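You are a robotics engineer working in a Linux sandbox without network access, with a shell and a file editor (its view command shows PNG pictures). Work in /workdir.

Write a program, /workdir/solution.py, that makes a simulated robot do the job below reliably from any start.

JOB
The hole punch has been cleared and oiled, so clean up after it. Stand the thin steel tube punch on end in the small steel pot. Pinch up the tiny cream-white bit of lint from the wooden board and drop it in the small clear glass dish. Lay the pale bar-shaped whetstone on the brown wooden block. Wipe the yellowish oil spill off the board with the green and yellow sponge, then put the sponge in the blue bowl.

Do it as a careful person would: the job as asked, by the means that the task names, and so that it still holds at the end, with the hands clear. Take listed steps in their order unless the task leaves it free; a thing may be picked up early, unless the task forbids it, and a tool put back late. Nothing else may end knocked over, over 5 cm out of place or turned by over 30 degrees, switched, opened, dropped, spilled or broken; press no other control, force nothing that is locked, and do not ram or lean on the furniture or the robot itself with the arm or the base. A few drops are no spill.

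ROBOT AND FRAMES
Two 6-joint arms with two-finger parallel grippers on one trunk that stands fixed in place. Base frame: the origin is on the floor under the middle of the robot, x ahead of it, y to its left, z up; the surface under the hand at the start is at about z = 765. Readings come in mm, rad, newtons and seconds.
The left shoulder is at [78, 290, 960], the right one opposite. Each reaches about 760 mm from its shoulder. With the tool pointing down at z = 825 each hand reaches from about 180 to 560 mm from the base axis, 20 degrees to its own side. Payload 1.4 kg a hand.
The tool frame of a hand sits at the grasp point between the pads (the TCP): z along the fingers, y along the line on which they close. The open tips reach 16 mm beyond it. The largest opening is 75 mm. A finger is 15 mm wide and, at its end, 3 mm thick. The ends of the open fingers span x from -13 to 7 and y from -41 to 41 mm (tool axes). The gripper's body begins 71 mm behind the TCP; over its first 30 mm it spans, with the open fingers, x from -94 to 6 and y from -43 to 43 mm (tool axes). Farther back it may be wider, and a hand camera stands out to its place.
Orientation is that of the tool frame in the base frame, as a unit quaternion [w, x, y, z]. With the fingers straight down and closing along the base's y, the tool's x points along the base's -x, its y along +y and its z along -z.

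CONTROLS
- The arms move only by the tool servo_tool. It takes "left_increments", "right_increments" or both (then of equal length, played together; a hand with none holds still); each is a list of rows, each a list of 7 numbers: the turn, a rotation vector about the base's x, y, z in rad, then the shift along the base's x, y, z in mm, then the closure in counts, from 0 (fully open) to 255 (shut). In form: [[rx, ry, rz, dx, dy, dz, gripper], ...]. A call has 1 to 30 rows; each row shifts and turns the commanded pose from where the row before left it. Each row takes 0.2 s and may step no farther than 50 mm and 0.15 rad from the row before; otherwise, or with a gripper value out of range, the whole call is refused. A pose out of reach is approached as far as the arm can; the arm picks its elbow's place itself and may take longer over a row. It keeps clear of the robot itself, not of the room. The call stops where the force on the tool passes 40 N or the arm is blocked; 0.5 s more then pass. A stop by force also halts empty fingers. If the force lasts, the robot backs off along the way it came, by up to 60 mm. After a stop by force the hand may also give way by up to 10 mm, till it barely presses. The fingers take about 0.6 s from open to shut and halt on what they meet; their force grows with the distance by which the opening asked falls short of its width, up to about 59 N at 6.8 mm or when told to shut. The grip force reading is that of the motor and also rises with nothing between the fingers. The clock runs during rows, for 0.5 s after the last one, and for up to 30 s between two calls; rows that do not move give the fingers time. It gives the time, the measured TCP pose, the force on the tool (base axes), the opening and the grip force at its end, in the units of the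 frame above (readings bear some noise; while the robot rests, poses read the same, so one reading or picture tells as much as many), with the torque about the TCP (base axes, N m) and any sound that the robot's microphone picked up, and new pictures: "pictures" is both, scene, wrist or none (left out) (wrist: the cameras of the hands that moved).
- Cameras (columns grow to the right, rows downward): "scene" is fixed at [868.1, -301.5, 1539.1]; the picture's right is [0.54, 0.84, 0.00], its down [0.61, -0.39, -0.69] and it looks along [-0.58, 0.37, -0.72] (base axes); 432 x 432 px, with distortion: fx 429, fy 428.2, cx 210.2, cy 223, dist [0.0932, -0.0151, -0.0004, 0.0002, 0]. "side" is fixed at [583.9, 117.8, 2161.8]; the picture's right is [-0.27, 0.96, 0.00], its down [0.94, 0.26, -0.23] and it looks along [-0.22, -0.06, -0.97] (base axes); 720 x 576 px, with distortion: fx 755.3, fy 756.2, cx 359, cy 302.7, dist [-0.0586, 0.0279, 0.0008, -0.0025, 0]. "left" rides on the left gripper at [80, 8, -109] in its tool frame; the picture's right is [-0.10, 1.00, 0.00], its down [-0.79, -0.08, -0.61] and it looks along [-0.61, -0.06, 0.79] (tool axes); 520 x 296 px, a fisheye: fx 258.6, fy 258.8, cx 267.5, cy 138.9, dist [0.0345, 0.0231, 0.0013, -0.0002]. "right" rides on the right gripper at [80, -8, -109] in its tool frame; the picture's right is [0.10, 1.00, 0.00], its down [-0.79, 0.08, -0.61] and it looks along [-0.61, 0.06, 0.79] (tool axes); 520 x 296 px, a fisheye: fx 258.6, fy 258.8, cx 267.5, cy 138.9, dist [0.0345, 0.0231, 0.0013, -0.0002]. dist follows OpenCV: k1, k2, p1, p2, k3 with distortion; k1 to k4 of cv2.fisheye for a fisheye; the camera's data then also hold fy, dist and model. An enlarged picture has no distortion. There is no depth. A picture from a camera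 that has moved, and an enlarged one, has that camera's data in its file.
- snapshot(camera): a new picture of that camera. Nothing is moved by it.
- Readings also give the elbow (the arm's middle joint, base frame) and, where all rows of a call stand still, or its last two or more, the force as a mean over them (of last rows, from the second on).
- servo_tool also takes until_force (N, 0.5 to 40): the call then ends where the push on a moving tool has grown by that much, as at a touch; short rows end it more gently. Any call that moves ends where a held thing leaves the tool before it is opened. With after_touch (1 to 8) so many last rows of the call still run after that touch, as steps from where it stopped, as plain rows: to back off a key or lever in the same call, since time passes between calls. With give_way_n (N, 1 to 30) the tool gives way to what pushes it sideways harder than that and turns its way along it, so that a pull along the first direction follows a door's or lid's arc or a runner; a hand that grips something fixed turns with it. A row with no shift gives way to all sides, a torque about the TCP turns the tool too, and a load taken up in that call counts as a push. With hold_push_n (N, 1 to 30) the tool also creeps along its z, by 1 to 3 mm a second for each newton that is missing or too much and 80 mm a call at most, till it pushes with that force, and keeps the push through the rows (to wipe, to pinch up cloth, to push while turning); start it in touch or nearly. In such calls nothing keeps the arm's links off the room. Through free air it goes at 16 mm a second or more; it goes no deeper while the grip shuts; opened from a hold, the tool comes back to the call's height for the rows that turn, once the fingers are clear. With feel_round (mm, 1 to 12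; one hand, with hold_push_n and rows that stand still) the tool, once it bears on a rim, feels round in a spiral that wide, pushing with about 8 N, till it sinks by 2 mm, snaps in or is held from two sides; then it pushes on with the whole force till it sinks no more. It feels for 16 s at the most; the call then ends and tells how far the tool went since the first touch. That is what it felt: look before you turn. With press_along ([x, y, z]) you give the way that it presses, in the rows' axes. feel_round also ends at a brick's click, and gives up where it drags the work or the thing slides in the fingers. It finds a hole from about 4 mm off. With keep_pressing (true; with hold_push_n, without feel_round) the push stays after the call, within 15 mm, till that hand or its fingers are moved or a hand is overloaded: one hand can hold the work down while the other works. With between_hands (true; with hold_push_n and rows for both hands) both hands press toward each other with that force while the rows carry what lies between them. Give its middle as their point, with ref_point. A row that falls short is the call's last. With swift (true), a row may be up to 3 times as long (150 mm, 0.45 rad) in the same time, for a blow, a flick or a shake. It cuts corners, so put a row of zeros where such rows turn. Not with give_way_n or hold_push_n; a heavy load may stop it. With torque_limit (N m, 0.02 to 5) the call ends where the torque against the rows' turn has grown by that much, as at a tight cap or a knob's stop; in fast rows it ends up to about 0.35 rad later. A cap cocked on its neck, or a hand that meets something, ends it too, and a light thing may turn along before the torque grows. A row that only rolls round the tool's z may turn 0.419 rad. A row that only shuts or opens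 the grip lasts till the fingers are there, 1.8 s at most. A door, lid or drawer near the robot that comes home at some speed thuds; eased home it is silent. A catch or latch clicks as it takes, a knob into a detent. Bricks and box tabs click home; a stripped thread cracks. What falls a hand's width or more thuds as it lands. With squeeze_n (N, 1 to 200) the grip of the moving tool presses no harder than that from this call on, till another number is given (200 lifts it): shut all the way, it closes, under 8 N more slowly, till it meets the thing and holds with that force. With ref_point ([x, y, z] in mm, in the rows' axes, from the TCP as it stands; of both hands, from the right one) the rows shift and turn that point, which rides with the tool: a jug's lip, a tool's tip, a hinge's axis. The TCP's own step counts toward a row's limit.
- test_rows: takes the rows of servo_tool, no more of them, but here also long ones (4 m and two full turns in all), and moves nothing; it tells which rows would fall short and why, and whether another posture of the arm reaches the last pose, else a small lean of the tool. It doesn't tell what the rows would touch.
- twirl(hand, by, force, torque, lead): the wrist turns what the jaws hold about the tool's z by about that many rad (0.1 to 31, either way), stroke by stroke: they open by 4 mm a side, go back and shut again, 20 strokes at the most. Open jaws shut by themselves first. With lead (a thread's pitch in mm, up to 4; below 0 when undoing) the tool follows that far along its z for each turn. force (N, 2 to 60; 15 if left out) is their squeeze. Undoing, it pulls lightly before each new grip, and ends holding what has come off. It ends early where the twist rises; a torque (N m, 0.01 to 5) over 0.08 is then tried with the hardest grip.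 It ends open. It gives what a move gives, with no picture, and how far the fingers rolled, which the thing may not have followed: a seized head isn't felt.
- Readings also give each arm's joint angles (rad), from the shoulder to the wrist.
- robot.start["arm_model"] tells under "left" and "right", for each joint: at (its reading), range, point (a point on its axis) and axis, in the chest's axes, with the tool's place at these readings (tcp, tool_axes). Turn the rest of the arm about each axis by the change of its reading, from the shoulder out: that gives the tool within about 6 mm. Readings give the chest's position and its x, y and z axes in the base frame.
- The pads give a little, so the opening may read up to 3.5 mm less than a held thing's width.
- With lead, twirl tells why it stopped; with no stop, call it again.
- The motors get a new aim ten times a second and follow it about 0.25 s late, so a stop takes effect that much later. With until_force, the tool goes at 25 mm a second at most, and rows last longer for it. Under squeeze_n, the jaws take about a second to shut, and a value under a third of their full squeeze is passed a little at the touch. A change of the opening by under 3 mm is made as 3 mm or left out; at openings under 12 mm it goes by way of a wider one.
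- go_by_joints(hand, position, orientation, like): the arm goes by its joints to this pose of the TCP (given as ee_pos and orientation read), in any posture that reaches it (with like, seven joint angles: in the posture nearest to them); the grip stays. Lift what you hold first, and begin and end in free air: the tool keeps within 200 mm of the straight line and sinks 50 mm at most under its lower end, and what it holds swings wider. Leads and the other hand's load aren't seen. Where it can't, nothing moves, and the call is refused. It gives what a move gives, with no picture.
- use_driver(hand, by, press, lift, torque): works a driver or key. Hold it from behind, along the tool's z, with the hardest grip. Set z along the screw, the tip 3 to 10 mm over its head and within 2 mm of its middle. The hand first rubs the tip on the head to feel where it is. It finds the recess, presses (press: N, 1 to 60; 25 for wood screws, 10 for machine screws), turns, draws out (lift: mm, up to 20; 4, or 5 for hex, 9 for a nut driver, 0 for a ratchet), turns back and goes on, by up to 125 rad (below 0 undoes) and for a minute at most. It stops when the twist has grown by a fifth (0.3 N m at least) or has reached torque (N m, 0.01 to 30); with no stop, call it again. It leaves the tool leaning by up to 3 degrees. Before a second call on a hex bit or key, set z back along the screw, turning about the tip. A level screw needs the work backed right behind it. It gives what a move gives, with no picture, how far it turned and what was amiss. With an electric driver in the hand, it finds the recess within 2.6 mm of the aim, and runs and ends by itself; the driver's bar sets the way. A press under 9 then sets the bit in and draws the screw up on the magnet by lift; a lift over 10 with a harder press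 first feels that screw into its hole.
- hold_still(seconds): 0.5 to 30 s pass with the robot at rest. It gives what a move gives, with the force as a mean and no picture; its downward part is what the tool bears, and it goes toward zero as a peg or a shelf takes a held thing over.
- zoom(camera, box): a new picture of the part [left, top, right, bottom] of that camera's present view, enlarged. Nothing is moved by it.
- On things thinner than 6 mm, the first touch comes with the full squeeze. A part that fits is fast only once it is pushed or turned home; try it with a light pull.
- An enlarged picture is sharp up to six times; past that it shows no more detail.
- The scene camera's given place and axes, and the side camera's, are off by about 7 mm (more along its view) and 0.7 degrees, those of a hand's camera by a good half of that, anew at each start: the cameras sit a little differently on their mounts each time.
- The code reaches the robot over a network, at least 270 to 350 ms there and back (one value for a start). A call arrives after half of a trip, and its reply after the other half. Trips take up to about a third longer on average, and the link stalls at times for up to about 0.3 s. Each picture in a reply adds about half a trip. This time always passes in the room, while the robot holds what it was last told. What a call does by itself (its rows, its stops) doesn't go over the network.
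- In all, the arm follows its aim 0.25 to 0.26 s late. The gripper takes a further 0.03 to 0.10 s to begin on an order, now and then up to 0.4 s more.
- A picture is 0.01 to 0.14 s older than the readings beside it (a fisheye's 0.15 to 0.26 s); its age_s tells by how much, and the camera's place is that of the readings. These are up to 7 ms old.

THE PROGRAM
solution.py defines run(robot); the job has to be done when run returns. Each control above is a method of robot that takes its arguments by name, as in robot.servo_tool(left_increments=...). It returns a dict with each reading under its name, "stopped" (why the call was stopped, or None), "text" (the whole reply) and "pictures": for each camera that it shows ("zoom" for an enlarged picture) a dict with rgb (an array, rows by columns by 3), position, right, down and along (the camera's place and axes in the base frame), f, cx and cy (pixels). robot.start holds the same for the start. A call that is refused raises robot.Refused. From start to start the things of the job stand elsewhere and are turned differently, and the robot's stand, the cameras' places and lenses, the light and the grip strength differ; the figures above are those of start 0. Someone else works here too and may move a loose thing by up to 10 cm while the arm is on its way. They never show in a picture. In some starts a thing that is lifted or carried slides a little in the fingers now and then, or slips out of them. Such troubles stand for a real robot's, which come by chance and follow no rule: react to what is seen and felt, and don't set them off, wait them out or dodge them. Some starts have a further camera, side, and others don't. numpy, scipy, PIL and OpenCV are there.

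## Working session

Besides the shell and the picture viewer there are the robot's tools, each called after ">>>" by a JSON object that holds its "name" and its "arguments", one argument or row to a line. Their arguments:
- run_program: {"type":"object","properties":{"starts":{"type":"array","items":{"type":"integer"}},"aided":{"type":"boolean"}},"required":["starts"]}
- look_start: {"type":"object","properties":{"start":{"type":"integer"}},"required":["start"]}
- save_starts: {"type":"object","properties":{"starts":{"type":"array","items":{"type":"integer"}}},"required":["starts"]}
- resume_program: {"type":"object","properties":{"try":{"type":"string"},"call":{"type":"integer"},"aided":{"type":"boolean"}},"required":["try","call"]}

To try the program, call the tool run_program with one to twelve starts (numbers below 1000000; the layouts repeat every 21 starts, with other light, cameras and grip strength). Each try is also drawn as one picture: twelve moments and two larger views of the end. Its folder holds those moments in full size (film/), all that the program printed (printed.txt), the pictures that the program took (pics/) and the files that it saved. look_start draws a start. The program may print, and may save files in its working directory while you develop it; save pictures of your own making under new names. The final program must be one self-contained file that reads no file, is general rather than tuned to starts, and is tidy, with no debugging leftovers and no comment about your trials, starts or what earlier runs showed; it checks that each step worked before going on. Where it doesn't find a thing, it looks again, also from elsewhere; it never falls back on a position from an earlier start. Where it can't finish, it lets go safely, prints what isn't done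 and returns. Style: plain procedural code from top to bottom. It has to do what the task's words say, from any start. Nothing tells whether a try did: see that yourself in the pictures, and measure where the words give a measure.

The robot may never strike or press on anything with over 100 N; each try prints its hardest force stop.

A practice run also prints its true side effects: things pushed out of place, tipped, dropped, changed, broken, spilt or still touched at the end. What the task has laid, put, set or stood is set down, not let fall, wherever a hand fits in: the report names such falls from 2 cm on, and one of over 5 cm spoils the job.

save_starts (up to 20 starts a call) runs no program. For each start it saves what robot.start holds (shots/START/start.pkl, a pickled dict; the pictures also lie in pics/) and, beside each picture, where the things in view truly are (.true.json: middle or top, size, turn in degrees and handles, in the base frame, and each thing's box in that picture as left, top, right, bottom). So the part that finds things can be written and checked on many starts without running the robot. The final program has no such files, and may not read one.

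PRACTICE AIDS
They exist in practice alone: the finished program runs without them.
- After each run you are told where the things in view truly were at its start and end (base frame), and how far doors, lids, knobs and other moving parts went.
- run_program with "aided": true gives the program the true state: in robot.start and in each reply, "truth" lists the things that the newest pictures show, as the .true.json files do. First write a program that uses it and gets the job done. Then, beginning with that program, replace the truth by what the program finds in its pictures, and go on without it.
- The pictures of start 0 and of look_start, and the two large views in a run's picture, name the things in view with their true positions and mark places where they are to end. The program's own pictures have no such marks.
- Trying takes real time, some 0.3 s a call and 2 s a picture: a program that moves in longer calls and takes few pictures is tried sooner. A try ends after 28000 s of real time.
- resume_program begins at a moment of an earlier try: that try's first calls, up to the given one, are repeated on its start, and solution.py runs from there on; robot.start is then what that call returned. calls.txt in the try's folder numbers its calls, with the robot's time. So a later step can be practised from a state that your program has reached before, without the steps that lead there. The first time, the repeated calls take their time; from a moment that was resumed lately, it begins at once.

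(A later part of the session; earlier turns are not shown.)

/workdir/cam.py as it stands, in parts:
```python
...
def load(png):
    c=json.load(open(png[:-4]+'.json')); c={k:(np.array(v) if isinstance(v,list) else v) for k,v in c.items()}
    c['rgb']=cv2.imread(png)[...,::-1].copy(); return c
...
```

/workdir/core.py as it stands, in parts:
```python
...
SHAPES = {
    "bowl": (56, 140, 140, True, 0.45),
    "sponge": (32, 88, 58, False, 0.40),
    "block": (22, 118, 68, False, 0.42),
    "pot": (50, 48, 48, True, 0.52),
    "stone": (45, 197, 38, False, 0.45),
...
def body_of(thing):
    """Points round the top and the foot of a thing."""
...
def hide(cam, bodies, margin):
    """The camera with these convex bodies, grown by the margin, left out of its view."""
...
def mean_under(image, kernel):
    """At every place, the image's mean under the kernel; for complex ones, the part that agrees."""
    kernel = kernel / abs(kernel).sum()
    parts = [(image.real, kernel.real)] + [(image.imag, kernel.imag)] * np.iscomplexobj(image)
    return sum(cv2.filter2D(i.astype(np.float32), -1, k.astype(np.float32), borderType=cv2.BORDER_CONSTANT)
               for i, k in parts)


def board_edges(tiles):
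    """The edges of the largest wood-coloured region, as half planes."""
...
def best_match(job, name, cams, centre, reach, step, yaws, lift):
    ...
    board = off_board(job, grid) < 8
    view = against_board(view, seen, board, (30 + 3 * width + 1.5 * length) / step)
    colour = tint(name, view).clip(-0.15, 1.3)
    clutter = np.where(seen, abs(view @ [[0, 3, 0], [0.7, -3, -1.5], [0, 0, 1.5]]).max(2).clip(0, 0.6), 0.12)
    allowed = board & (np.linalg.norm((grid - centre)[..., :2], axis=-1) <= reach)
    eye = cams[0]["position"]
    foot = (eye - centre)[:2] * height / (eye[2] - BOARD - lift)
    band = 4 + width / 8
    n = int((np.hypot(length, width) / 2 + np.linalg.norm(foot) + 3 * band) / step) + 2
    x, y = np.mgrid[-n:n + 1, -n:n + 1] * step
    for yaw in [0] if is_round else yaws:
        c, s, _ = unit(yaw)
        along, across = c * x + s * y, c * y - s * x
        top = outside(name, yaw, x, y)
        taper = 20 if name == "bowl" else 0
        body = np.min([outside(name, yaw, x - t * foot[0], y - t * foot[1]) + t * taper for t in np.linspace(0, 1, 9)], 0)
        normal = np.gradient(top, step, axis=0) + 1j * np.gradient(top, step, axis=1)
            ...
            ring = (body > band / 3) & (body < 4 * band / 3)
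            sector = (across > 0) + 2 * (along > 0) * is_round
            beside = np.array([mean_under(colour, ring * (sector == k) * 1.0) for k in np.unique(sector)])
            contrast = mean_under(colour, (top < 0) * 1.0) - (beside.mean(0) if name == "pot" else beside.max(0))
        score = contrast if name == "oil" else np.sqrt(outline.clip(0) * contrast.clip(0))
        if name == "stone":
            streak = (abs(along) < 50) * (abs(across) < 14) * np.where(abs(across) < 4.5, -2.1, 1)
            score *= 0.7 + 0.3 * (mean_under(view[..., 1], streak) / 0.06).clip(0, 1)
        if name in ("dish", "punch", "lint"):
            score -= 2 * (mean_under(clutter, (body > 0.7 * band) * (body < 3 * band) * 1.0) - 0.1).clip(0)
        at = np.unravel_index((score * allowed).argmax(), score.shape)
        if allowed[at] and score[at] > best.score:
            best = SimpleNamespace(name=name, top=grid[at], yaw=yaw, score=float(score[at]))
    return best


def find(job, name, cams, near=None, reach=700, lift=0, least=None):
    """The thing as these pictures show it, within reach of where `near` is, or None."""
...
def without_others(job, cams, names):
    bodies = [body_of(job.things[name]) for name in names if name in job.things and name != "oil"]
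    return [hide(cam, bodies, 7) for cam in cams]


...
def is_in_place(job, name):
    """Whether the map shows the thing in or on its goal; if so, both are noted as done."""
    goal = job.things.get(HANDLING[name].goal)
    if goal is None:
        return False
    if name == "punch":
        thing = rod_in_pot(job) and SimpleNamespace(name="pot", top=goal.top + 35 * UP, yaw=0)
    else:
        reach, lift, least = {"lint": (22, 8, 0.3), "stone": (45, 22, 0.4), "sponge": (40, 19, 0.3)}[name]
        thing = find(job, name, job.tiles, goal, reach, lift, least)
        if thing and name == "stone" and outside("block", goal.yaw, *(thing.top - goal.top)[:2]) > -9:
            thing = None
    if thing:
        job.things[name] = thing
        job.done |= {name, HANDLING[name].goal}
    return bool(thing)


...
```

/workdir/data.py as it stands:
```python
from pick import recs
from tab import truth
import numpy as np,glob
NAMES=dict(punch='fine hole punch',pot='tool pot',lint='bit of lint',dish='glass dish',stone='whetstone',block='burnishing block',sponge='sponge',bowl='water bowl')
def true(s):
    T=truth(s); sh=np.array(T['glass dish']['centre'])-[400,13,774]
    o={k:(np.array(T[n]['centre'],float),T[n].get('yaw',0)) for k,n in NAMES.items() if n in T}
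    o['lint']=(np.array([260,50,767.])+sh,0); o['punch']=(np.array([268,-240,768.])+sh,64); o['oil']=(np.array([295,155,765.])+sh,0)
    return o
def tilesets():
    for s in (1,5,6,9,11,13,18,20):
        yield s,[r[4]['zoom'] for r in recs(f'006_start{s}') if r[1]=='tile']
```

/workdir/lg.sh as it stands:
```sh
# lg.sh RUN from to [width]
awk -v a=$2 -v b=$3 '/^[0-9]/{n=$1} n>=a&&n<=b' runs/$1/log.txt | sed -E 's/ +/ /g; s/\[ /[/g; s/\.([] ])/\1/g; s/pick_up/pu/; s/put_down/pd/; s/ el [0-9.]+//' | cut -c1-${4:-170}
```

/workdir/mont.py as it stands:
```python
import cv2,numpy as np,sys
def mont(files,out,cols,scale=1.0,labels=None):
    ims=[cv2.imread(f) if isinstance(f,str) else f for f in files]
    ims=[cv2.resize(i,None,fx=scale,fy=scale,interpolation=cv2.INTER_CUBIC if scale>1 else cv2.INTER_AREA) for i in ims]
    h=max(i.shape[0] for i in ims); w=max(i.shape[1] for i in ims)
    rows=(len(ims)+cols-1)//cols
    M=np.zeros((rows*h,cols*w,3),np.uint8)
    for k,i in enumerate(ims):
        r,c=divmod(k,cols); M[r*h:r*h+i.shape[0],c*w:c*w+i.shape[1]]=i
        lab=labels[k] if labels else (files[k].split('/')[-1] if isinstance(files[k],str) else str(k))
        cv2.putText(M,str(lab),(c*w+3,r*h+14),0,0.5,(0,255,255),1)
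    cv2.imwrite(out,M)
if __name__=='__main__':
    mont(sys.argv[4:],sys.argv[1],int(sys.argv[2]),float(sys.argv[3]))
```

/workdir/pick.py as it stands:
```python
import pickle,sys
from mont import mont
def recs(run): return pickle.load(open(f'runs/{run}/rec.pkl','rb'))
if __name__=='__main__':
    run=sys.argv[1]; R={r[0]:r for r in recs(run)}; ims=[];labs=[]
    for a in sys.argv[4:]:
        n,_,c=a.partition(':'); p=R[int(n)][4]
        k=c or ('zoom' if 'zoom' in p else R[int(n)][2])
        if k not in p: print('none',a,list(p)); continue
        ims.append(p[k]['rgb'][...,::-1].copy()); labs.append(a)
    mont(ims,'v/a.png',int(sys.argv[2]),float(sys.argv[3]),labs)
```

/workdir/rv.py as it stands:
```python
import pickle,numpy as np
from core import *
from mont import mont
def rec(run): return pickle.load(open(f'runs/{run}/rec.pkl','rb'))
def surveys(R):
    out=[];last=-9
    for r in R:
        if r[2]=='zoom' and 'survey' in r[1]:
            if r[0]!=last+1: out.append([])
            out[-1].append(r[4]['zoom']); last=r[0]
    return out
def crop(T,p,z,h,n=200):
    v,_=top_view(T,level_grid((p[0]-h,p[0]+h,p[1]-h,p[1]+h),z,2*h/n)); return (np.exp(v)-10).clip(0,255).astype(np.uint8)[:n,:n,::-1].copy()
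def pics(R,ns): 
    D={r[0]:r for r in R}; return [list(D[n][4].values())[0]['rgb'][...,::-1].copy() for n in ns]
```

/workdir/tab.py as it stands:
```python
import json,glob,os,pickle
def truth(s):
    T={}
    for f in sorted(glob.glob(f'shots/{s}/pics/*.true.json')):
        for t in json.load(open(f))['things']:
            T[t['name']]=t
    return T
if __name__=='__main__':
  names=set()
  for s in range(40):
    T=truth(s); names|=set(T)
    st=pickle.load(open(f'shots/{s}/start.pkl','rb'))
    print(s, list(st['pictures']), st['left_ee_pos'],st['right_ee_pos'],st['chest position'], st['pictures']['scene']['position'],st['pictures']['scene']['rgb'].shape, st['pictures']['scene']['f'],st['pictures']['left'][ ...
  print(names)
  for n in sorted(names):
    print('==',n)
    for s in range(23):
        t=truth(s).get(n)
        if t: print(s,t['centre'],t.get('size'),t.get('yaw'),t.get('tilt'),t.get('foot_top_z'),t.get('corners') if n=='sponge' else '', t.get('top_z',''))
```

>>> {"name": "run_program", "arguments": {
  "starts": [2,39,31,30,33,36],
  "aided": true
}}

```text
start 2: the program ran to its end; ended at 310 s after 204 calls; force stops 0; side effects: none; picture: runs/009_start2/film.png
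truly, at the start (base frame, mm): fine hole punch middle [368.0, -290.0, 768.0], turned 64.0 degrees; tool pot middle [592.0, -272.0, 790.0], turned 12.0 degrees; glass dish middle [500.0, -37.0, 774.0], turned -90.0 degrees; whetstone middle [599.0, 80.0, 788.0], turned 0.0 degrees; burnishing block middle [628.0, -141.0, 776.0], turned -16.0 degrees; sponge middle [360.0, 273.0, 781.0]; water bowl middle [544.0, 213.0, 793.0], turned -83.0 degrees; stitched belt middle [415.0, -520.0, 775.0], its own corners [[394.0, -34.0, 766.0], [350.0, -1016.0, 770.0], [466.0, -793.0, 779.0], [429.0, -366.0, 766.0]], 100% lying open; cobbler's hammer middle [501.0, -448.0, 778.0], turned 46.0 degrees; belt blank middle [488.0, -615.0, 734.0], its own corners [[911.0, -614.0, 771.0], [273.0, -616.0, 758.0], [276.0, -535.0, 464.0], [912.0, -632.0, 772.0]], 100% lying open; belt blank middle [494.0, -607.0, 728.0], its own corners [[847.0, -580.0, 768.0], [247.0, -585.0, 436.0], [266.0, -633.0, 751.0], [936.0, -604.0, 770.0]], 100% lying open; belt blank middle [509.0, -572.0, 726.0], its own corners [[627.0, -539.0, 781.0], [461.0, -604.0, 797.0], [289.0, -529.0, 424.0], [961.0, -578.0, 764.0]], 100% lying open; belt blank middle [506.0, -609.0, 737.0], its own corners [[919.0, -587.0, 766.0], [295.0, -559.0, 505.0], [295.0, -577.0, 502.0], [679.0, -624.0, 767.0]], 100% lying open; belt blank middle [500.0, -612.0, 722.0], its own corners [[941.0, -607.0, 768.0], [284.0, -499.0, 433.0], [284.0, -516.0, 427.0], [942.0, -624.0, 762.0]], 100% lying open; belt blank middle [499.0, -634.0, 731.0], its own corners [[925.0, -622.0, 770.0], [276.0, -528.0, 482.0], [269.0, -627.0, 671.0], [808.0, -656.0, 767.0]], 100% lying open; belt blank middle [474.0, -657.0, 721.0], its own corners [[900.0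, -634.0, 773.0], [240.0, -617.0, 418.0], [245.0, -668.0, 715.0], [470.0, -681.0, 779.0]], 100% lying open
truly, at the end (base frame, mm): fine hole punch middle [608.0, -274.0, 807.0], turned 0.0 degrees; tool pot middle [592.0, -272.0, 790.0], turned 12.0 degrees; bit of lint middle [506.0, -36.0, 773.0], turned -103.0 degrees; glass dish middle [500.0, -37.0, 774.0], turned -90.0 degrees; whetstone middle [629.0, -141.0, 809.0], turned -12.0 degrees; burnishing block middle [628.0, -141.0, 776.0], turned -16.0 degrees; sponge middle [545.0, 213.0, 801.0]; water bowl middle [544.0, 213.0, 793.0], turned -83.0 degrees; stitched belt middle [415.0, -520.0, 775.0], its own corners [[394.0, -34.0, 766.0], [350.0, -1016.0, 770.0], [466.0, -793.0, 779.0], [429.0, -366.0, 766.0]], 100% lying open; brown paper middle [420.0, 751.0, 769.0], its own corners [[348.0, 810.0, 774.0], [388.0, 676.0, 780.0], [478.0, 687.0, 785.0], [463.0, 835.0, 774.0]], 100% lying open; belt blank middle [488.0, -615.0, 734.0], its own corners [[911.0, -614.0, 771.0], [273.0, -616.0, 758.0], [276.0, -535.0, 464.0], [912.0, -632.0, 772.0]], 100% lying open; belt blank middle [494.0, -607.0, 728.0], its own corners [[847.0, -580.0, 768.0], [247.0, -585.0, 436.0], [266.0, -633.0, 751.0], [936.0, -604.0, 770.0]], 100% lying open; belt blank middle [474.0, -657.0, 721.0], its own corners [[900.0, -634.0, 773.0], [240.0, -617.0, 418.0], [245.0, -668.0, 715.0], [470.0, -681.0, 779.0]], 100% lying open; cobbler's hammer middle [501.0, -448.0, 778.0], turned 46.0 degrees; belt blank middle [509.0, -572.0, 726.0], its own corners [[627.0, -539.0, 781.0], [461.0, -604.0, 797.0], [289.0, -529.0, 424.0], [961.0, -578.0, 764.0]], 100% lying open; belt blank middle [506.0, -609.0, 737.0], its own corners [[919.0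, -587.0, 766.0], [295.0, -559.0, 505.0], [295.0, -577.0, 502.0], [679.0, -624.0, 767.0]], 100% lying open
truly, parts that move: gas lever slides from 0 (shut) to 3 (open) mm: -0 at the start, -0 to -0 on the way, -0 at the end; spark wheel turns from 0 (shut) to 360 (open) degrees: -0 at the start, -0 to -0 on the way, -0 at the end
Setback with the stone: the stone left the fingers
All done.

start 39: the program ran to its end; ended at 335 s after 222 calls; force stops 0; side effects: none; picture: runs/009_start39/film.png
truly, at the start (base frame, mm): fine hole punch middle [368.0, -240.0, 768.0], turned 64.0 degrees; tool pot middle [511.0, -217.0, 790.0], turned -17.0 degrees; glass dish middle [500.0, 13.0, 774.0], turned -90.0 degrees; whetstone middle [599.0, 130.0, 788.0], turned 0.0 degrees; burnishing block middle [636.0, -95.0, 776.0], turned -9.0 degrees; sponge middle [326.0, 261.0, 781.0]; water bowl middle [570.0, 236.0, 793.0], turned -178.0 degrees
truly, at the end (base frame, mm): fine hole punch middle [528.0, -215.0, 807.0], turned 8.0 degrees; tool pot middle [511.0, -217.0, 790.0], turned -17.0 degrees; bit of lint middle [505.0, 13.0, 773.0], turned -83.0 degrees; glass dish middle [500.0, 13.0, 774.0], turned -90.0 degrees; whetstone middle [616.0, -89.0, 809.0], turned -36.0 degrees; burnishing block middle [636.0, -95.0, 776.0], turned -8.0 degrees; sponge middle [568.0, 244.0, 799.0]; water bowl middle [568.0, 246.0, 793.0], turned 176.0 degrees; stitched belt middle [415.0, -470.0, 775.0], its own corners [[394.0, 16.0, 766.0], [350.0, -966.0, 770.0], [466.0, -743.0, 779.0], [429.0, -316.0, 766.0]], 100% lying open; belt blank middle [451.0, -648.0, 716.0], its own corners [[719.0, -498.0, 785.0], [224.0, -608.0, 366.0], [632.0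, -718.0, 777.0], [700.0, -708.0, 778.0]], 99% lying open; belt blank middle [488.0, -565.0, 734.0], its own corners [[911.0, -564.0, 771.0], [273.0, -566.0, 758.0], [276.0, -485.0, 464.0], [912.0, -582.0, 772.0]], 100% lying open; belt blank middle [474.0, -607.0, 721.0], its own corners [[900.0, -584.0, 773.0], [240.0, -567.0, 418.0], [245.0, -618.0, 715.0], [470.0, -631.0, 779.0]], 100% lying open; belt blank middle [494.0, -557.0, 728.0], its own corners [[847.0, -530.0, 768.0], [247.0, -535.0, 436.0], [266.0, -583.0, 751.0], [936.0, -554.0, 770.0]], 100% lying open; belt blank middle [498.0, -621.0, 730.0], its own corners [[915.0, -594.0, 772.0], [232.0, -584.0, 436.0], [230.0, -634.0, 670.0], [400.0, -658.0, 782.0]], 100% lying open; belt blank middle [495.0, -591.0, 724.0], its own corners [[948.0, -605.0, 771.0], [260.0, -516.0, 409.0], [253.0, -532.0, 406.0], [587.0, -618.0, 779.0]], 100% lying open; belt blank middle [499.0, -584.0, 731.0], its own corners [[925.0, -572.0, 770.0], [276.0, -478.0, 482.0], [269.0, -577.0, 671.0], [808.0, -606.0, 767.0]], 100% lying open
truly, parts that move: spark wheel turns from 0 (shut) to 360 (open) degrees: -0 at the start, -0 to -0 on the way, -0 at the end; gas lever slides from 0 (shut) to 3 (open) mm: -0 at the start, -0 to -0 on the way, -0 at the end
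Setback with the stone: stopped in row 1 (left hand): the arm was blocked; the commanded pose is now the measured one
Setback with the stone: stopped in row 2 (left hand): the arm was blocked; the commanded pose is now the measured one
While putting back: stopped in row 2 (left hand): the arm was blocked; the commanded pose is now the measured one
All done.

start 31: the program ran to its end; ended at 302 s after 189 calls; force stops 0; side effects: none; picture: runs/009_start31/film.png
truly, at the start (base frame, mm): fine hole punch middle [368.0, -290.0, 768.0], turned 64.0 degrees; tool pot middle [516.0, -263.0, 791.0], turned -150.0 degrees; glass dish middle [500.0, -37.0, 774.0], turned -90.0 degrees; whetstone middle [599.0, 80.0, 788.0], turned 0.0 degrees; burnishing block middle [632.0, -100.0, 776.0], turned 20.0 degrees; sponge middle [429.0, 243.0, 781.0]; water bowl middle [601.0, 203.0, 793.0], turned 174.0 degrees; stitched belt middle [415.0, -520.0, 775.0], its own corners [[394.0, -34.0, 766.0], [350.0, -1016.0, 770.0], [466.0, -793.0, 779.0], [429.0, -366.0, 766.0]], 100% lying open; cobbler's hammer middle [501.0, -448.0, 778.0], turned 46.0 degrees; belt blank middle [488.0, -615.0, 734.0], its own corners [[911.0, -614.0, 771.0], [273.0, -616.0, 758.0], [276.0, -535.0, 464.0], [912.0, -632.0, 772.0]], 100% lying open; belt blank middle [494.0, -607.0, 728.0], its own corners [[847.0, -580.0, 768.0], [247.0, -585.0, 436.0], [266.0, -633.0, 751.0], [936.0, -604.0, 770.0]], 100% lying open; belt blank middle [509.0, -572.0, 726.0], its own corners [[627.0, -539.0, 781.0], [461.0, -604.0, 797.0], [289.0, -529.0, 424.0], [961.0, -578.0, 764.0]], 100% lying open; belt blank middle [506.0, -609.0, 737.0], its own corners [[919.0, -587.0, 766.0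], [295.0, -559.0, 505.0], [295.0, -577.0, 502.0], [679.0, -624.0, 767.0]], 100% lying open; belt blank middle [499.0, -634.0, 731.0], its own corners [[925.0, -622.0, 770.0], [276.0, -528.0, 482.0], [269.0, -627.0, 671.0], [808.0, -656.0, 767.0]], 100% lying open; belt blank middle [500.0, -612.0, 722.0], its own corners [[941.0, -607.0, 768.0], [284.0, -499.0, 433.0], [284.0, -516.0, 427.0], [942.0, -624.0, 762.0]], 100% lying open; belt blank middle [474.0, -657.0, 721.0], its own corners [[900.0, -634.0, 773.0], [240.0, -617.0, 418.0], [245.0, -668.0, 715.0], [470.0, -681.0, 779.0]], 100% lying open
truly, at the end (base frame, mm): fine hole punch middle [533.0, -270.0, 808.0], turned -28.0 degrees; tool pot middle [517.0, -263.0, 791.0], turned -149.0 degrees; bit of lint middle [504.0, -41.0, 773.0], turned 172.0 degrees; glass dish middle [500.0, -37.0, 774.0], turned -90.0 degrees; whetstone middle [634.0, -100.0, 809.0], turned 19.0 degrees; burnishing block middle [632.0, -100.0, 776.0], turned 20.0 degrees; sponge middle [603.0, 202.0, 797.0]; water bowl middle [601.0, 203.0, 793.0], turned 174.0 degrees; stitched belt middle [415.0, -520.0, 775.0], its own corners [[394.0, -34.0, 766.0], [350.0, -1016.0, 770.0], [466.0, -793.0, 779.0], [429.0, -366.0, 766.0]], 100% lying open; brown paper middle [420.0, 751.0, 769.0], its own corners [[348.0, 810.0, 774.0], [388.0, 676.0, 780.0], [478.0, 687.0, 785.0], [463.0, 835.0, 774.0]], 100% lying open; belt blank middle [488.0, -615.0, 734.0], its own corners [[911.0, -614.0, 771.0], [273.0, -616.0, 758.0], [276.0, -535.0, 464.0], [912.0, -632.0, 772.0]], 100% lying open; belt blank middle [494.0, -607.0, 728.0], its own corners [[847.0, -580.0, 768.0], [247.0, -585.0, 436.0], [266.0, -633.0, 751.0], [936.0, -604.0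, 770.0]], 100% lying open; belt blank middle [474.0, -657.0, 721.0], its own corners [[900.0, -634.0, 773.0], [240.0, -617.0, 418.0], [245.0, -668.0, 715.0], [470.0, -681.0, 779.0]], 100% lying open; belt blank middle [451.0, -698.0, 716.0], its own corners [[718.0, -548.0, 785.0], [224.0, -658.0, 366.0], [632.0, -768.0, 777.0], [700.0, -758.0, 778.0]], 99% lying open; belt blank middle [499.0, -634.0, 731.0], its own corners [[925.0, -622.0, 770.0], [276.0, -528.0, 482.0], [269.0, -627.0, 671.0], [808.0, -656.0, 767.0]], 100% lying open; belt blank middle [506.0, -609.0, 737.0], its own corners [[919.0, -587.0, 766.0], [295.0, -559.0, 505.0], [295.0, -577.0, 502.0], [679.0, -624.0, 767.0]], 100% lying open
truly, parts that move: spark wheel turns from 0 (shut) to 360 (open) degrees: -0 at the start, -0 to -0 on the way, -0 at the end; gas lever slides from 0 (shut) to 3 (open) mm: -0 at the start, -0 to -0 on the way, -0 at the end
Setback with the punch: the punch or the pot is out of reach
All done.

start 30: the program ran to its end; ended at 691 s after 414 calls; force stops 0; side effects: none; picture: runs/009_start30/film.png
truly, at the start (base frame, mm): fine hole punch middle [368.0, -290.0, 768.0], turned 64.0 degrees; tool pot middle [611.0, -233.0, 793.0], turned -69.0 degrees; glass dish middle [500.0, -37.0, 774.0], turned -90.0 degrees; whetstone middle [599.0, 80.0, 788.0], turned 0.0 degrees; burnishing block middle [613.0, -115.0, 776.0], turned -144.0 degrees; sponge middle [352.0, 279.0, 781.0]; water bowl middle [598.0, 275.0, 793.0], turned -159.0 degrees; cobbler's hammer middle [501.0, -448.0, 778.0], turned 46.0 degrees; looped strap middle [604.0, -332.0, 774.0], its own corners [[254.0, -258.0, 761.0], [485.0, -631.0, 791.0],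 [766.0, -377.0, 765.0], [755.0, -215.0, 766.0]], 96% lying open; steel rule middle [584.0, 398.0, 762.0], turned 14.0 degrees
truly, at the end (base frame, mm): fine hole punch middle [368.0, -290.0, 768.0], turned 64.0 degrees; tool pot middle [611.0, -233.0, 793.0], turned -69.0 degrees; bit of lint middle [487.0, -12.0, 767.0], turned -111.0 degrees; glass dish middle [500.0, -37.0, 774.0], turned -90.0 degrees; whetstone middle [612.0, -119.0, 809.0], turned 35.0 degrees; burnishing block middle [613.0, -115.0, 776.0], turned -144.0 degrees; sponge middle [599.0, 274.0, 799.0]; water bowl middle [598.0, 275.0, 793.0], turned -159.0 degrees; stitched belt middle [415.0, -520.0, 775.0], its own corners [[394.0, -34.0, 766.0], [350.0, -1016.0, 770.0], [466.0, -793.0, 779.0], [429.0, -366.0, 766.0]], 100% lying open; brown paper middle [420.0, 751.0, 769.0], its own corners [[348.0, 810.0, 774.0], [388.0, 676.0, 780.0], [478.0, 687.0, 785.0], [463.0, 835.0, 774.0]], 100% lying open; belt blank middle [488.0, -615.0, 734.0], its own corners [[911.0, -614.0, 771.0], [273.0, -616.0, 758.0], [276.0, -535.0, 464.0], [912.0, -632.0, 772.0]], 100% lying open; belt blank middle [494.0, -607.0, 728.0], its own corners [[847.0, -580.0, 768.0], [247.0, -585.0, 436.0], [266.0, -633.0, 751.0], [936.0, -604.0, 770.0]], 100% lying open; belt blank middle [474.0, -657.0, 721.0], its own corners [[900.0, -634.0, 773.0], [240.0, -617.0, 418.0], [245.0, -668.0, 715.0], [470.0, -681.0, 779.0]], 100% lying open; belt blank middle [451.0, -698.0, 716.0], its own corners [[718.0, -548.0, 785.0], [224.0, -658.0, 366.0], [632.0, -768.0, 777.0], [700.0, -758.0, 778.0]], 99% lying open; belt blank middle [506.0, -609.0, 737.0], its own corners [[919.0, -587.0, 766.0], [294.0, -559.0, 505.0], [295.0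, -577.0, 502.0], [679.0, -624.0, 767.0]], 100% lying open; belt blank middle [499.0, -634.0, 731.0], its own corners [[925.0, -622.0, 770.0], [276.0, -528.0, 482.0], [269.0, -627.0, 671.0], [808.0, -656.0, 767.0]], 100% lying open
truly, parts that move: gas lever slides from 0 (shut) to 3 (open) mm: -0 at the start, -0 to -0 on the way, -0 at the end; spark wheel turns from 0 (shut) to 360 (open) degrees: -0 at the start, -0 to -0 on the way, -0 at the end
Setback with the punch: the punch or the pot is out of reach
Setback with the lint: the lint left the fingers
Setback with the lint: the lint is not between the fingers
Setback with the lint: the lint is not between the fingers
Setback with the lint: the lint is not between the fingers
Setback with the lint: the lint is nowhere to be seen
Setback with the stone: stopped in row 9 (right hand): the arm was blocked; the commanded pose is now the measured one
While putting back: stopped in row 2 (right hand): the arm was blocked; the commanded pose is now the measured one
Setback with the stone: stopped in row 2 (right hand): the arm was blocked; the commanded pose is now the measured one
Setback with the stone: stopped in row 9 (right hand): the arm was blocked; the commanded pose is now the measured one
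Not done: the lint is not at the dish

start 33: the program ran to its end; ended at 256 s after 168 calls; force stops 0; side effects: none; picture: runs/009_start33/film.png
truly, at the start (base frame, mm): fine hole punch middle [368.0, -290.0, 768.0], turned 64.0 degrees; tool pot middle [605.0, -279.0, 790.0], turned 108.0 degrees; glass dish middle [500.0, -37.0, 774.0], turned -90.0 degrees; whetstone middle [599.0, 80.0, 788.0], turned 0.0 degrees; burnishing block middle [583.0, -142.0, 776.0], turned -92.0 degrees; sponge middle [356.0, 220.0, 781.0]; water bowl middle [561.0, 251.0, 793.0], turned -24.0 degrees; stitched belt middle [415.0, -520.0, 775.0], its own corners [[394.0, -34.0, 766.0], [350.0, -1016.0, 770.0], [466.0, -793.0, 779.0], [429.0, -366.0, 766.0]], 100% lying open; cobbler's hammer middle [501.0, -448.0, 778.0], turned 46.0 degrees; belt blank middle [488.0, -615.0, 734.0], its own corners [[911.0, -614.0, 771.0], [273.0, -616.0, 758.0], [276.0, -535.0, 464.0], [912.0, -632.0, 772.0]], 100% lying open; belt blank middle [494.0, -607.0, 728.0], its own corners [[847.0, -580.0, 768.0], [247.0, -585.0, 436.0], [266.0, -633.0, 751.0], [936.0, -604.0, 770.0]], 100% lying open; belt blank middle [509.0, -572.0, 726.0], its own corners [[627.0, -539.0, 781.0], [461.0, -604.0, 797.0], [289.0, -529.0, 424.0], [961.0, -578.0, 764.0]], 100% lying open; belt blank middle [506.0, -609.0, 737.0], its own corners [[919.0, -587.0, 766.0], [295.0, -559.0, 505.0], [295.0, -577.0, 502.0], [679.0, -624.0, 767.0]], 100% lying open; belt blank middle [499.0, -634.0, 731.0], its own corners [[925.0, -622.0, 770.0], [276.0, -528.0, 482.0], [269.0, -627.0, 671.0], [808.0, -656.0, 767.0]], 100% lying open; belt blank middle [500.0, -612.0, 722.0], its own corners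 [[941.0, -607.0, 768.0], [284.0, -499.0, 433.0], [284.0, -516.0, 427.0], [942.0, -624.0, 762.0]], 100% lying open; belt blank middle [474.0, -657.0, 721.0], its own corners [[900.0, -634.0, 773.0], [240.0, -617.0, 418.0], [245.0, -668.0, 715.0], [470.0, -681.0, 779.0]], 100% lying open
truly, at the end (base frame, mm): fine hole punch middle [622.0, -279.0, 807.0], turned 2.0 degrees; tool pot middle [605.0, -279.0, 790.0], turned 108.0 degrees; bit of lint middle [512.0, -45.0, 773.0], turned -89.0 degrees; glass dish middle [500.0, -37.0, 774.0], turned -90.0 degrees; whetstone middle [581.0, -137.0, 809.0], turned 16.0 degrees; burnishing block middle [583.0, -142.0, 776.0], turned -92.0 degrees; sponge middle [562.0, 250.0, 800.0]; water bowl middle [561.0, 251.0, 793.0], turned -24.0 degrees; stitched belt middle [415.0, -520.0, 775.0], its own corners [[394.0, -34.0, 766.0], [350.0, -1016.0, 770.0], [466.0, -793.0, 779.0], [429.0, -366.0, 766.0]], 100% lying open; brown paper middle [420.0, 751.0, 769.0], its own corners [[348.0, 810.0, 774.0], [388.0, 676.0, 780.0], [478.0, 687.0, 785.0], [463.0, 835.0, 774.0]], 100% lying open; belt blank middle [488.0, -615.0, 734.0], its own corners [[911.0, -614.0, 771.0], [273.0, -616.0, 758.0], [276.0, -535.0, 464.0], [912.0, -632.0, 772.0]], 100% lying open; belt blank middle [494.0, -607.0, 728.0], its own corners [[847.0, -580.0, 768.0], [247.0, -585.0, 436.0], [266.0, -633.0, 751.0], [936.0, -604.0, 770.0]], 100% lying open; belt blank middle [474.0, -657.0, 721.0], its own corners [[900.0, -634.0, 773.0], [240.0, -617.0, 418.0], [245.0, -668.0, 715.0], [470.0, -681.0, 779.0]], 100% lying open; belt blank middle [509.0, -572.0, 726.0], its own corners [[627.0, -539.0, 781.0], [461.0, -604.0, 797.0], [289.0, -529.0, 424.0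], [961.0, -578.0, 764.0]], 100% lying open; belt blank middle [506.0, -609.0, 737.0], its own corners [[919.0, -587.0, 766.0], [295.0, -559.0, 505.0], [295.0, -577.0, 502.0], [679.0, -624.0, 767.0]], 100% lying open; belt blank middle [451.0, -698.0, 716.0], its own corners [[718.0, -548.0, 785.0], [224.0, -658.0, 366.0], [632.0, -768.0, 777.0], [700.0, -758.0, 778.0]], 99% lying open
truly, parts that move: gas lever slides from 0 (shut) to 3 (open) mm: -0 at the start, -0 to -0 on the way, -0 at the end; spark wheel turns from 0 (shut) to 360 (open) degrees: -0 at the start, -0 to -0 on the way, -0 at the end
Setback with the lint: the lint left the fingers
All done.

start 36: the program ran to its end; ended at 233 s after 142 calls; force stops 0; side effects: none; picture: runs/009_start36/film.png
truly, at the start (base frame, mm): fine hole punch middle [368.0, -190.0, 768.0], turned 64.0 degrees; tool pot middle [514.0, -166.0, 790.0], turned -131.0 degrees; glass dish middle [500.0, 63.0, 774.0], turned -90.0 degrees; whetstone middle [599.0, 180.0, 788.0], turned 0.0 degrees; burnishing block middle [645.0, -24.0, 776.0], turned -111.0 degrees; sponge middle [423.0, 372.0, 781.0]; water bowl middle [608.0, 382.0, 793.0], turned 180.0 degrees; cobbler's hammer middle [501.0, -348.0, 778.0], turned 46.0 degrees; looped strap middle [609.0, -233.0, 773.0], its own corners [[260.0, -155.0, 763.0], [485.0, -531.0, 791.0], [766.0, -278.0, 765.0], [767.0, -113.0, 766.0]], 96% lying open
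truly, at the end (base frame, mm): fine hole punch middle [532.0, -164.0, 808.0], turned 17.0 degrees; tool pot middle [514.0, -166.0, 790.0], turned -131.0 degrees; glass dish middle [500.0, 63.0, 774.0], turned -90.0 degrees; whetstone middle [650.0, -33.0, 809.0], turned -48.0 degrees; burnishing block middle [645.0, -24.0, 776.0], turned -111.0 degrees; sponge middle [610.0, 382.0, 797.0]; water bowl middle [608.0, 382.0, 793.0], turned 180.0 degrees; stitched belt middle [415.0, -420.0, 775.0], its own corners [[394.0, 66.0, 766.0], [350.0, -916.0, 770.0], [466.0, -693.0, 779.0], [429.0, -266.0, 766.0]], 100% lying open; belt blank middle [451.0, -598.0, 716.0], its own corners [[719.0, -448.0, 785.0], [224.0, -558.0, 366.0], [632.0, -668.0, 777.0], [700.0, -658.0, 778.0]], 99% lying open; belt blank middle [474.0, -557.0, 721.0], its own corners [[900.0, -534.0, 773.0], [240.0, -517.0, 418.0], [245.0, -568.0, 715.0], [470.0, -581.0, 779.0]], 100% lying open; belt blank middle [488.0, -515.0, 734.0], its own corners [[911.0, -514.0, 771.0], [273.0, -516.0, 758.0], [276.0, -435.0, 464.0], [912.0, -532.0, 772.0]], 100% lying open; belt blank middle [494.0, -507.0, 728.0], its own corners [[847.0, -480.0, 768.0], [247.0, -485.0, 436.0], [266.0, -533.0, 751.0], [936.0, -504.0, 770.0]], 100% lying open; belt blank middle [498.0, -571.0, 730.0], its own corners [[915.0, -544.0, 772.0], [232.0, -534.0, 436.0], [230.0, -584.0, 670.0], [400.0, -608.0, 782.0]], 100% lying open; belt blank middle [487.0, -572.0, 720.0], its own corners [[920.0, -575.0, 769.0], [266.0, -452.0, 442.0], [345.0, -613.0, 772.0], [801.0, -607.0, 767.0]], 100% lying open; belt blank middle [485.0, -598.0, 721.0], its own corners [[911.0, -589.0, 770.0], [244.0, -517.0, 441.0], [243.0, -534.0, 436.0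], [825.0, -630.0, 766.0]], 100% lying open; belt blank middle [495.0, -541.0, 724.0], its own corners [[948.0, -555.0, 771.0], [260.0, -466.0, 409.0], [253.0, -482.0, 406.0], [587.0, -568.0, 779.0]], 100% lying open
truly, parts that move: spark wheel turns from 0 (shut) to 360 (open) degrees: -0 at the start, -0 to -0 on the way, -0 at the end; gas lever slides from 0 (shut) to 3 (open) mm: -0 at the start, -0 to -0 on the way, -0 at the end
All done.
```

```bash
cd /workdir; cat > sm.sh <<'E'
# sm.sh RUN from to : terse log
bash lg.sh $1 $2 $3 400 | grep -v "find .* none" | grep -v -E "^ find (${4:-bowl|sponge|block|stone|dish|oil|pot|lint|punch}) s" | sed -E 's/ t[0-9.]+ [0-9]+ d \[[^]]*\]//; s/ tilt ([0-9]+) \[[^]]*\]/ \1/; s/\.0//g; s/, / /g; s/; the commanded pose is now the measured one//; s/stopped in row/STOP/' | cut -c1-175
E
grep -E "^ +find" runs/009_start30/log.txt | head -9; bash sm.sh 009_start30 0 75 | head -70;  echo; grep -E "^ +find" runs/009_start31/log.txt | head -9; bash sm.sh 009_start31 0 32 "bowl|sponge|block|stone|dish|oil|lint"| grep -v TRUE
```

```text
   find bowl s [592. 274. 821.] 0 s0.78
   find sponge s [346.5 278.5 797. ] -56 s0.74
   find block s [ 609. -115.  787.] 36 s0.77
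   find pot s [ 609. -233.  815.] 0 s0.83
   find stone s [594.  78. 810.] 2 s0.75
   find dish s [496.2 -37.5 782. ] 0 s0.57
   find oil s [392.5  96.5 765. ] 0 s0.86
   find punch s [ 611.8 -477.5  768. ] 50 s0.53
   find lint s [355.2   0.2 768. ] 0 s0.65
1 survey/park/travel l p [207 509 960] [55 15 0] F [-2 -4 -2] w 75 
 TRUE 1 punch [368 -290 768] yaw 64 30
 TRUE 1 pot [611 -233 793] yaw -69 8
 TRUE 1 dish [500 -37 774] yaw -90 0
 TRUE 1 stone [599 80 788] yaw 0 0
 TRUE 1 block [613 -115 776] yaw -144 0
 TRUE 1 sponge [352 279 781] yaw None tilt None None
 TRUE 1 bowl [598 275 793] yaw -159 0 | to [209 513 960] err [-2 -4 -0] 0.6
2 survey/park/travel r p [206 -510 959] [-55 15 -0] F [-3 4 -3] w 75 | to [209 -513 960] err [-3 3 -1] 0.2
 TRUE 7 lint [360 0 767] yaw -90 6
 register [-3.3 7.3 -1.4] [1.3 2.5 -0.5]
 register [2.3 -11.4 -2 ] [-4.6 4.6 1.7]
 recover done
 is_in_place punch True cpu 16
 choose_grasp right (45 0 0)
25 pu/travel r p [352 14 878] [43 7 2] F [-8 -8 -2] w 75 | to [355 0 871] err [3 -3 3] 1
 register [-0.6 -0.9 -1.2] [-0.8 -0 -0.2]
 find lint w [354.5 0.8 768 ] 0 s0.69
27 pu r p [352 21 830] [43 7 2] F [-1 -1 2] w 75 | to [354 1 821] err [3 2 4] 0.3
 register [1 0 0.1] [0.1 -0.1 0.1]
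 find lint w [355 0 768] 0 s0.74
29 pu/lower r p [350 20 808] [44 7 3] F [0 -1 2] w 26.9 | to [355 0 803] err [0 1 -0] 0.4
30 pu/lower r p [349 18 794] [43 6 3] F [-0 -0 1] w 26.9 | to [355 0 791] err [-1 -1 -2] 0.7
31 pu/touch_down r p [351 20 784] [44 7 3] F [1 1 3] w 26.9 | to [355 0 777] err [1 1 2] 0.2
32 pu/touch_down r p [351 20 783] [43 7 3] F [-0 -0 4] w 26.9 
33 pu/grip r p [352 19 784] [44 7 2] F [1 1 4] w 6.2 
 TRUE 33 lint [363 -2 768] yaw -87 12
34 pu/lift r p [345 13 799] [44 5 2] F [1 0 -1] w 6.2 
 TRUE 34 lint [355 -8 782] yaw -87 14 | to [357 -1 814] err [-7 -5 -18] 1.8
35 pu/lift r p [352 20 820] [44 7 3] F [0 -0 -2] w 6.2 
 TRUE 35 lint [362 0 802] yaw -86 13 | to [357 -1 814] err [0 2 1] 0.2
36 pd/travel r p [496 -19 878] [30 18 3] F [-11 -7 -2] w 6.1 
 TRUE 36 lint [495 -35 851] yaw -99 10 | to [495 -37 858] err [2 4 9] 1.5
 TRUE 37 lint [497 -34 855] yaw -99 10
 register [-5.1 1 0.5] [-0.1 0.4 0.4]
 TRUE 38 lint [487 -12 767] yaw -111 6
39 pd/lower r p [497 -19 878] [30 18 3] F [0 0 -0] w 0 ['STOP 1 (right hand): the held thing left the tool'] | to [495 -37 850] err [-2 5 18] 1.4
40 recover/let_go/grip r p [497 -19 878] [30 18 3] F [-1 -1 -0] w 22.1 
41 recover/let_go r p [488 -26 945] [30 19 3] F [-11 -6 -4] w 22.1 | to [485 -37 932] err [0 -1 3] 0.6
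 recover done
42 survey/park/travel r p [213 -542 970] [-57 23 2] F [0 -3 4] w 74.9 | to [209 -513 960] err [1 -4 1] 0.6
 is_in_place lint False cpu 23
54 search/travel l p [303 364 918] [16 12 -0] F [-3 0 0] w 75 | to [301 365 915] err [-4 -0 -0] 0.6
 register [2 -5.7 -1 ] [0.2 -0.4 -0.2]
56 search/travel l p [454 409 922] [16 13 0] F [-8 -2 -2] w 75 | to [446 404 915] err [4 0 3] 1.1
 register [-2.5 -1.7 0.6] [0.3 -0.3 -0.1]
58 search/travel l p [292 195 915] [-25 11 -1] F [6 -1 2] w 75 | to [286 194 915] err [0 -1 -3] 1.2
 register [1 7.8 0.7] [0.3 0.6 0.5]
60 search/travel l p [426 127 921] [-24 14 -1] F [-8 4 -2] w 75 | to [422 131 915] err [-0 2 2] 1
 register [0.8 2.6 0.5] [-0.1 0.1 -0.2]
62 search/travel l p [183 70 917] [-59 12 -0] F [3 -6 2] w 75 | to [185 83 915] err [0 -1 -1] 0.7
 register [0.8 -1.6 -2.8] [0.4 0.1 0.1]
64 search/travel l p [258 -58 923] [-60 14 -0] F [-4 7 -3] w 75 | to [260 -46 915] err [1 -1 2] 0.8
 register [0.4 1.1 -0.2] [0.5 -0.4 -0.1]
66 search/park/travel l p [210 519 963] [55 18 -1] F [-3 -4 -2] w 75 | to [209 513 960] err [-3 -3 -3] 1.1
67 search/travel r p [309 -373 918] [-18 17 2] F [-4 1 -2] w 74.9 | to [301 -365 915] err [-4 -0 -3] 0.6
 register [8.2 -0.5 -2.4] [0.1 -0.8 -0.3]
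 find lint w [619 -442.2 768 ] 0 s0.50
 choose_grasp right (-15 30 0)
69 pu/travel r p [618 -447 893] [-17 37 3] F [-13 3 -2] w 74.9 | to [613 -441 869] err [3 1 2] 0.7
 register [-1.7 2.3 3.9] [0.3 0.1 0.1]
72 pu r p [622 -450 846] [-16 37 2] F [-1 -0 2] w 74.9 | to [613 -441 819] err [4 0 7] 0.8
 register [1.2 0.1 2.8] [-0 -0.1 0 ]
75 pu/lower r p [618 -451 817] [-16 36 2] F [1 -1 2] w 27.2 | to [613 -441 801] err [1 -1 1] 0.3

   find bowl s [602. 220. 821.] 0 s0.83
   find sponge s [426.5 262.5 797. ] -24 s0.75
   find block s [635. -87. 787.] 20 s0.68
   find pot s [ 517. -253.  815.] 0 s0.89
   find stone s [600.  92. 810.] 2 s0.75
   find dish s [501.2 -23.8 782. ] 0 s0.55
   find oil s [396.5 114.5 765. ] 0 s0.86
   find punch s [ 366.8 -283.2  768. ] 64 s0.59
   find lint s [359.  14. 768.] 0 s0.72
1 survey/park/travel l p [206 510 959] [55 15 0] F [-3 -4 -2] w 74.9 
2 survey/park/travel r p [209 -513 959] [-54 14 -0] F [2 -2 1] w 74.9 | to [209 -513 960] err [-1 -0 -1] 0.8
 register [-5.4 10.6 6.4] [-2.3 -3.5 2.8]
 register [0 3.6 1.5] [0.2 -1.6 0.2]
 find pot s [517 -253 815] 0 s0.89
 find punch s [366.8 -283.2 768 ] 64 s0.59
 choose_grasp right (0 -28 17)
14 pu/travel r p [378 -269 872] [63 -28 -0] F [-7 -3 -0] w 74.9 | to [376 -263 870] err [-1 0 2] 1.6
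 register [0.6 4.3 0.2] [-0.5 -1.5 -0.3]
 find punch w [366.5 -282.2 768 ] 63 s0.47
16 pu r p [380 -270 822] [65 -30 1] F [-1 0 2] w 74.9 | to [377 -262 820] err [2 3 3] 0.6
 register [-0.6 1.8 -0.9] [-0.4 -0.2 0.4]
 find punch w [367.5 -283.8 768 ] 64 s0.37
18 pu/lower r p [379 -277 802] [66 -30 2] F [-4 -1 2] w 29.7 | to [377 -263 802] err [-0 -0 -1] 0.2
19 pu/lower r p [380 -277 792] [66 -30 2] F [-1 -0 2] w 29.7 | to [377 -263 790] err [1 -1 1] 0.2
20 pu/touch_down r p [380 -277 785] [66 -30 2] F [-1 0 6] w 29.7 | to [377 -263 776] err [2 0 8] 0.2
21 pu/touch_down r p [380 -277 785] [66 -30 2] F [4 4 6] w 29.7 
22 pu/grip r p [381 -278 785] [66 -30 1] F [-0 1 7] w 5.6 
23 pu/lift r p [378 -278 800] [66 -30 2] F [5 2 -0] w 5.6 
24 pu/lift r p [377 -279 817] [66 -30 3] F [1 0 -3] w 5.6 
25 pd/travel/lift r p [379 -278 877] [66 -30 3] F [-0 -1 -2] w 5.6 
26 pd/travel r p [516 -264 900] [7 53 -1] F [6 1 -0] w 5.6 
 register [-1.4 -1.6 -2.8] [-0.1 0.9 0.8]
 find pot s [517 -253 815] 0 s0.70
29 pd/lower r p [518 -264 900] [5 54 -0] F [2 1 2] w 5.6 
30 pd/lower r p [516 -265 894] [5 54 -0] F [3 0 1] w 5.6 
31 pd/lower r p [516 -264 857] [5 53 -0] F [-0 1 2] w 5.6 
32 pd r p [518 -264 824] [5 54 -0] F [2 1 2] w 5.6 
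```

```bash
cd /workdir; cat > sets.py <<'E'
import pickle,glob,os,re,numpy as np
from rv import *
from data import true,tilesets
def allsets():
    """first-survey tile sets of every run, cached"""
    C=pickle.load(open('v/sets.pkl','rb')) if os.path.exists('v/sets.pkl') else {s:T for s,T in tilesets()}
    n=len(C)
    for d in sorted(glob.glob('runs/0*_start*')):
        run=os.path.basename(d); s=int(run.split('start')[1])
        if int(run[:3])>=7 and s not in C and os.path.exists(d+'/rec.pkl'):
            C[s]=surveys(rec(run))[0]
    if len(C)!=n or not os.path.exists('v/sets.pkl'): pickle.dump(C,open('v/sets.pkl','wb'))
    return C
E
cat > d10.py <<'E'
from sets import *
import sys
from multiprocessing import Pool
kind=sys.argv[1]
C=allsets()
def one(s):
    A=C[s]; job=SimpleNamespace(edges=board_edges(A),things={},done=set())
    for n in SHAPES:
        if n==kind: break
        if n=='punch': continue
        t=find(job,n,without_others(job,A,list(job.things)))
        if t: job.things[n]=t
    tr=true(s%21)[kind][0]+(job.things['dish'].top-true(s%21)['dish'][0])*[1,1,0]
    cams=without_others(job,A,list(job.things))
    t=find(job,kind,cams,SimpleNamespace(top=tr,yaw=0),20,0,0.01)
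    f=find(job,kind,[hide(c,[body_of(t)],7) for c in cams],None,700,0,0.01)
    h=55 if kind=='punch' else 30
    return s,t,f,crop(A,t.top,768,h,130),crop(A,f.top,768,h,130)
with Pool(os.cpu_count()) as p: O=p.map(one,sorted(C))
ims=[];lab=[]
for s,t,f,a,b in O:
    print(s,round(t.score,2),round(f.score,2),f.top[:2].round(),end=' | '); ims+=[a,b]; lab+=[f'{s} T{t.score:.2f}',f'F{f.score:.2f}']
mont(ims,'v/a.png',8,1,lab)
E
nproc; time python3 d10.py punch
```

```text
2
0 0.54 0.42 [ 629. -153.] | 1 0.75 0.45 [364.  56.] | 2 0.75 0.33 [398. -72.] | 4 0.65 0.5 [719. 413.] | 5 0.62 0.31 [ 583. -224.] | 6 0.84 0.39 [732. -90.] | 9 0.68 0.39 [403. -64.] | 11 0.63 0.56 [714. 433.] | 13 0.85 0.45 [404.  34.] | 18 0.64 0.55 [702. 416.] | 20 0.74 0.48 [586. 466.] | 30 0.59 0.54 [ 612. -478.] | 31 0.6 0.32 [ 713. -206.] | 33 0.78 0.5 [732. 348.] | 36 0.79 0.43 [388.  28.] | 39 0.55 0.43 [746. 427.] | 
real	3m28.638s
user	5m11.295s
sys	0m7.270s
```

View /workdir/v/a.png

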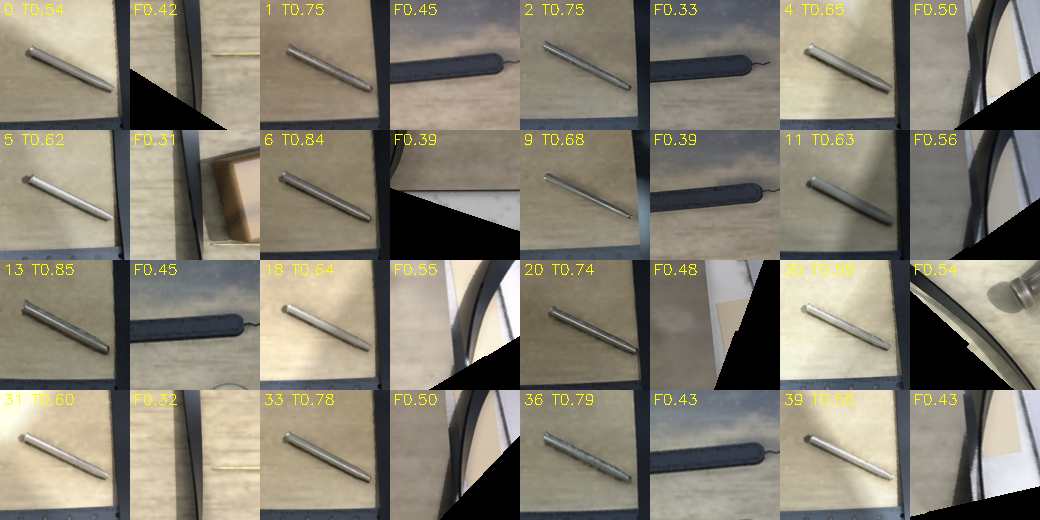

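```bash
cd /workdir; python3 - <<'E'
s=open('core.py').read()
def rep(a,b,n=1):
    global s
    assert s.count(a)==n,(a,s.count(a))
    s=s.replace(a,b)
rep('''        if name in ("dish", "punch", "lint"):
''','''        if name == "punch":
            lengthwise = (edges * np.exp(-2j * np.radians(yaw + 90))).real + 0.5 * ~seen
            ends = [(abs(along - end) < 9) * (abs(across) < 7) * 1.0 for end in (-54, 54)]
            score -= np.max([mean_under(lengthwise, end) for end in ends], 0).clip(0.15) - 0.15
        if name in ("dish", "punch", "lint"):
''')
rep("    n = int((np.hypot(length, width) / 2 + np.linalg.norm(foot) + 3 * band) / step) + 2","    n = int((np.hypot(length, width) / 2 + np.linalg.norm(foot) + max(3 * band, 24)) / step) + 2")
open('core.py','w').write(s)
s=open('d10.py').read()
s=s.replace('''    A=C[s]; job=SimpleNamespace(edges=board_edges(A),things={},done=set())
    for n in SHAPES:
        if n==kind: break
        if n=='punch': continue
        t=find(job,n,without_others(job,A,list(job.things)))
        if t: job.things[n]=t
''','''    A=C[s]; job=base(s,A); job.things={n:t for n,t in job.things.items() if list(SHAPES).index(n)<list(SHAPES).index(kind)}
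''')
open('d10.py','w').write(s)
open('sets.py','a').write('''
def base(s,A):
    f=f'v/base{s}.pkl'
    if os.path.exists(f): return pickle.load(open(f,'rb'))
    job=SimpleNamespace(edges=board_edges(A),things={},done=set())
    for n in list(SHAPES)[:7]:
        t=find(job,n,without_others(job,A,list(job.things)))
        if t: job.things[n]=t
    pickle.dump(job,open(f,'wb')); return job
''')
E
export OMP_NUM_THREADS=1 OPENBLAS_NUM_THREADS=1; time python3 d10.py punch; cp v/a.png v/b.png; python3 d10.py lint; python3 -c "
import cv2,numpy as np
cv2.imwrite('v/a.png',np.vstack([cv2.imread('v/b.png'),cv2.imread('v/a.png')]))"
```

```text
0 0.54 0.33 [307. -10.] | 1 0.75 0.32 [364.  56.] | 2 0.75 0.33 [ 513. -478.] | 4 0.65 0.3 [407.  -8.] | 5 0.62 0.25 [310. -77.] | 6 0.84 0.28 [733. -94.] | 9 0.68 0.27 [403. -64.] | 11 0.63 0.32 [404.   9.] | 13 0.85 0.35 [404.  34.] | 18 0.64 0.3 [412. -16.] | 20 0.74 0.24 [ 462. -267.] | 30 0.59 0.34 [ 608. -478.] | 31 0.6 0.3 [404. -53.] | 33 0.78 0.29 [408. -80.] | 36 0.79 0.31 [388.  28.] | 39 0.55 0.23 [407. -14.] | 0 0.77 0.33 [ 458. -320.] | 1 0.84 0.28 [ 509. -284.] | 2 0.86 0.53 [ 540. -430.] | 4 0.61 0.4 [365. 408.] | 5 0.68 0.37 [263. 336.] | 6 0.79 0.31 [ 443. -314.] | 9 0.89 0.5 [ 568. -406.] | 11 0.73 0.36 [368. 428.] | 13 0.72 0.38 [ 542. -340.] | 18 0.55 0.29 [ 510. -290.] | 20 0.79 0.23 [370. 445.] | 30 0.64 0.3 [352. 355.] | 31 0.72 0.23 [ 560. -370.] | 33 0.76 0.36 [369. 348.] | 36 0.81 0.32 [342. 465.] | 39 0.69 0.26 [ 508. -285.] | 
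real	3m13.668s
user	5m52.767s
sys	0m6.005s
```

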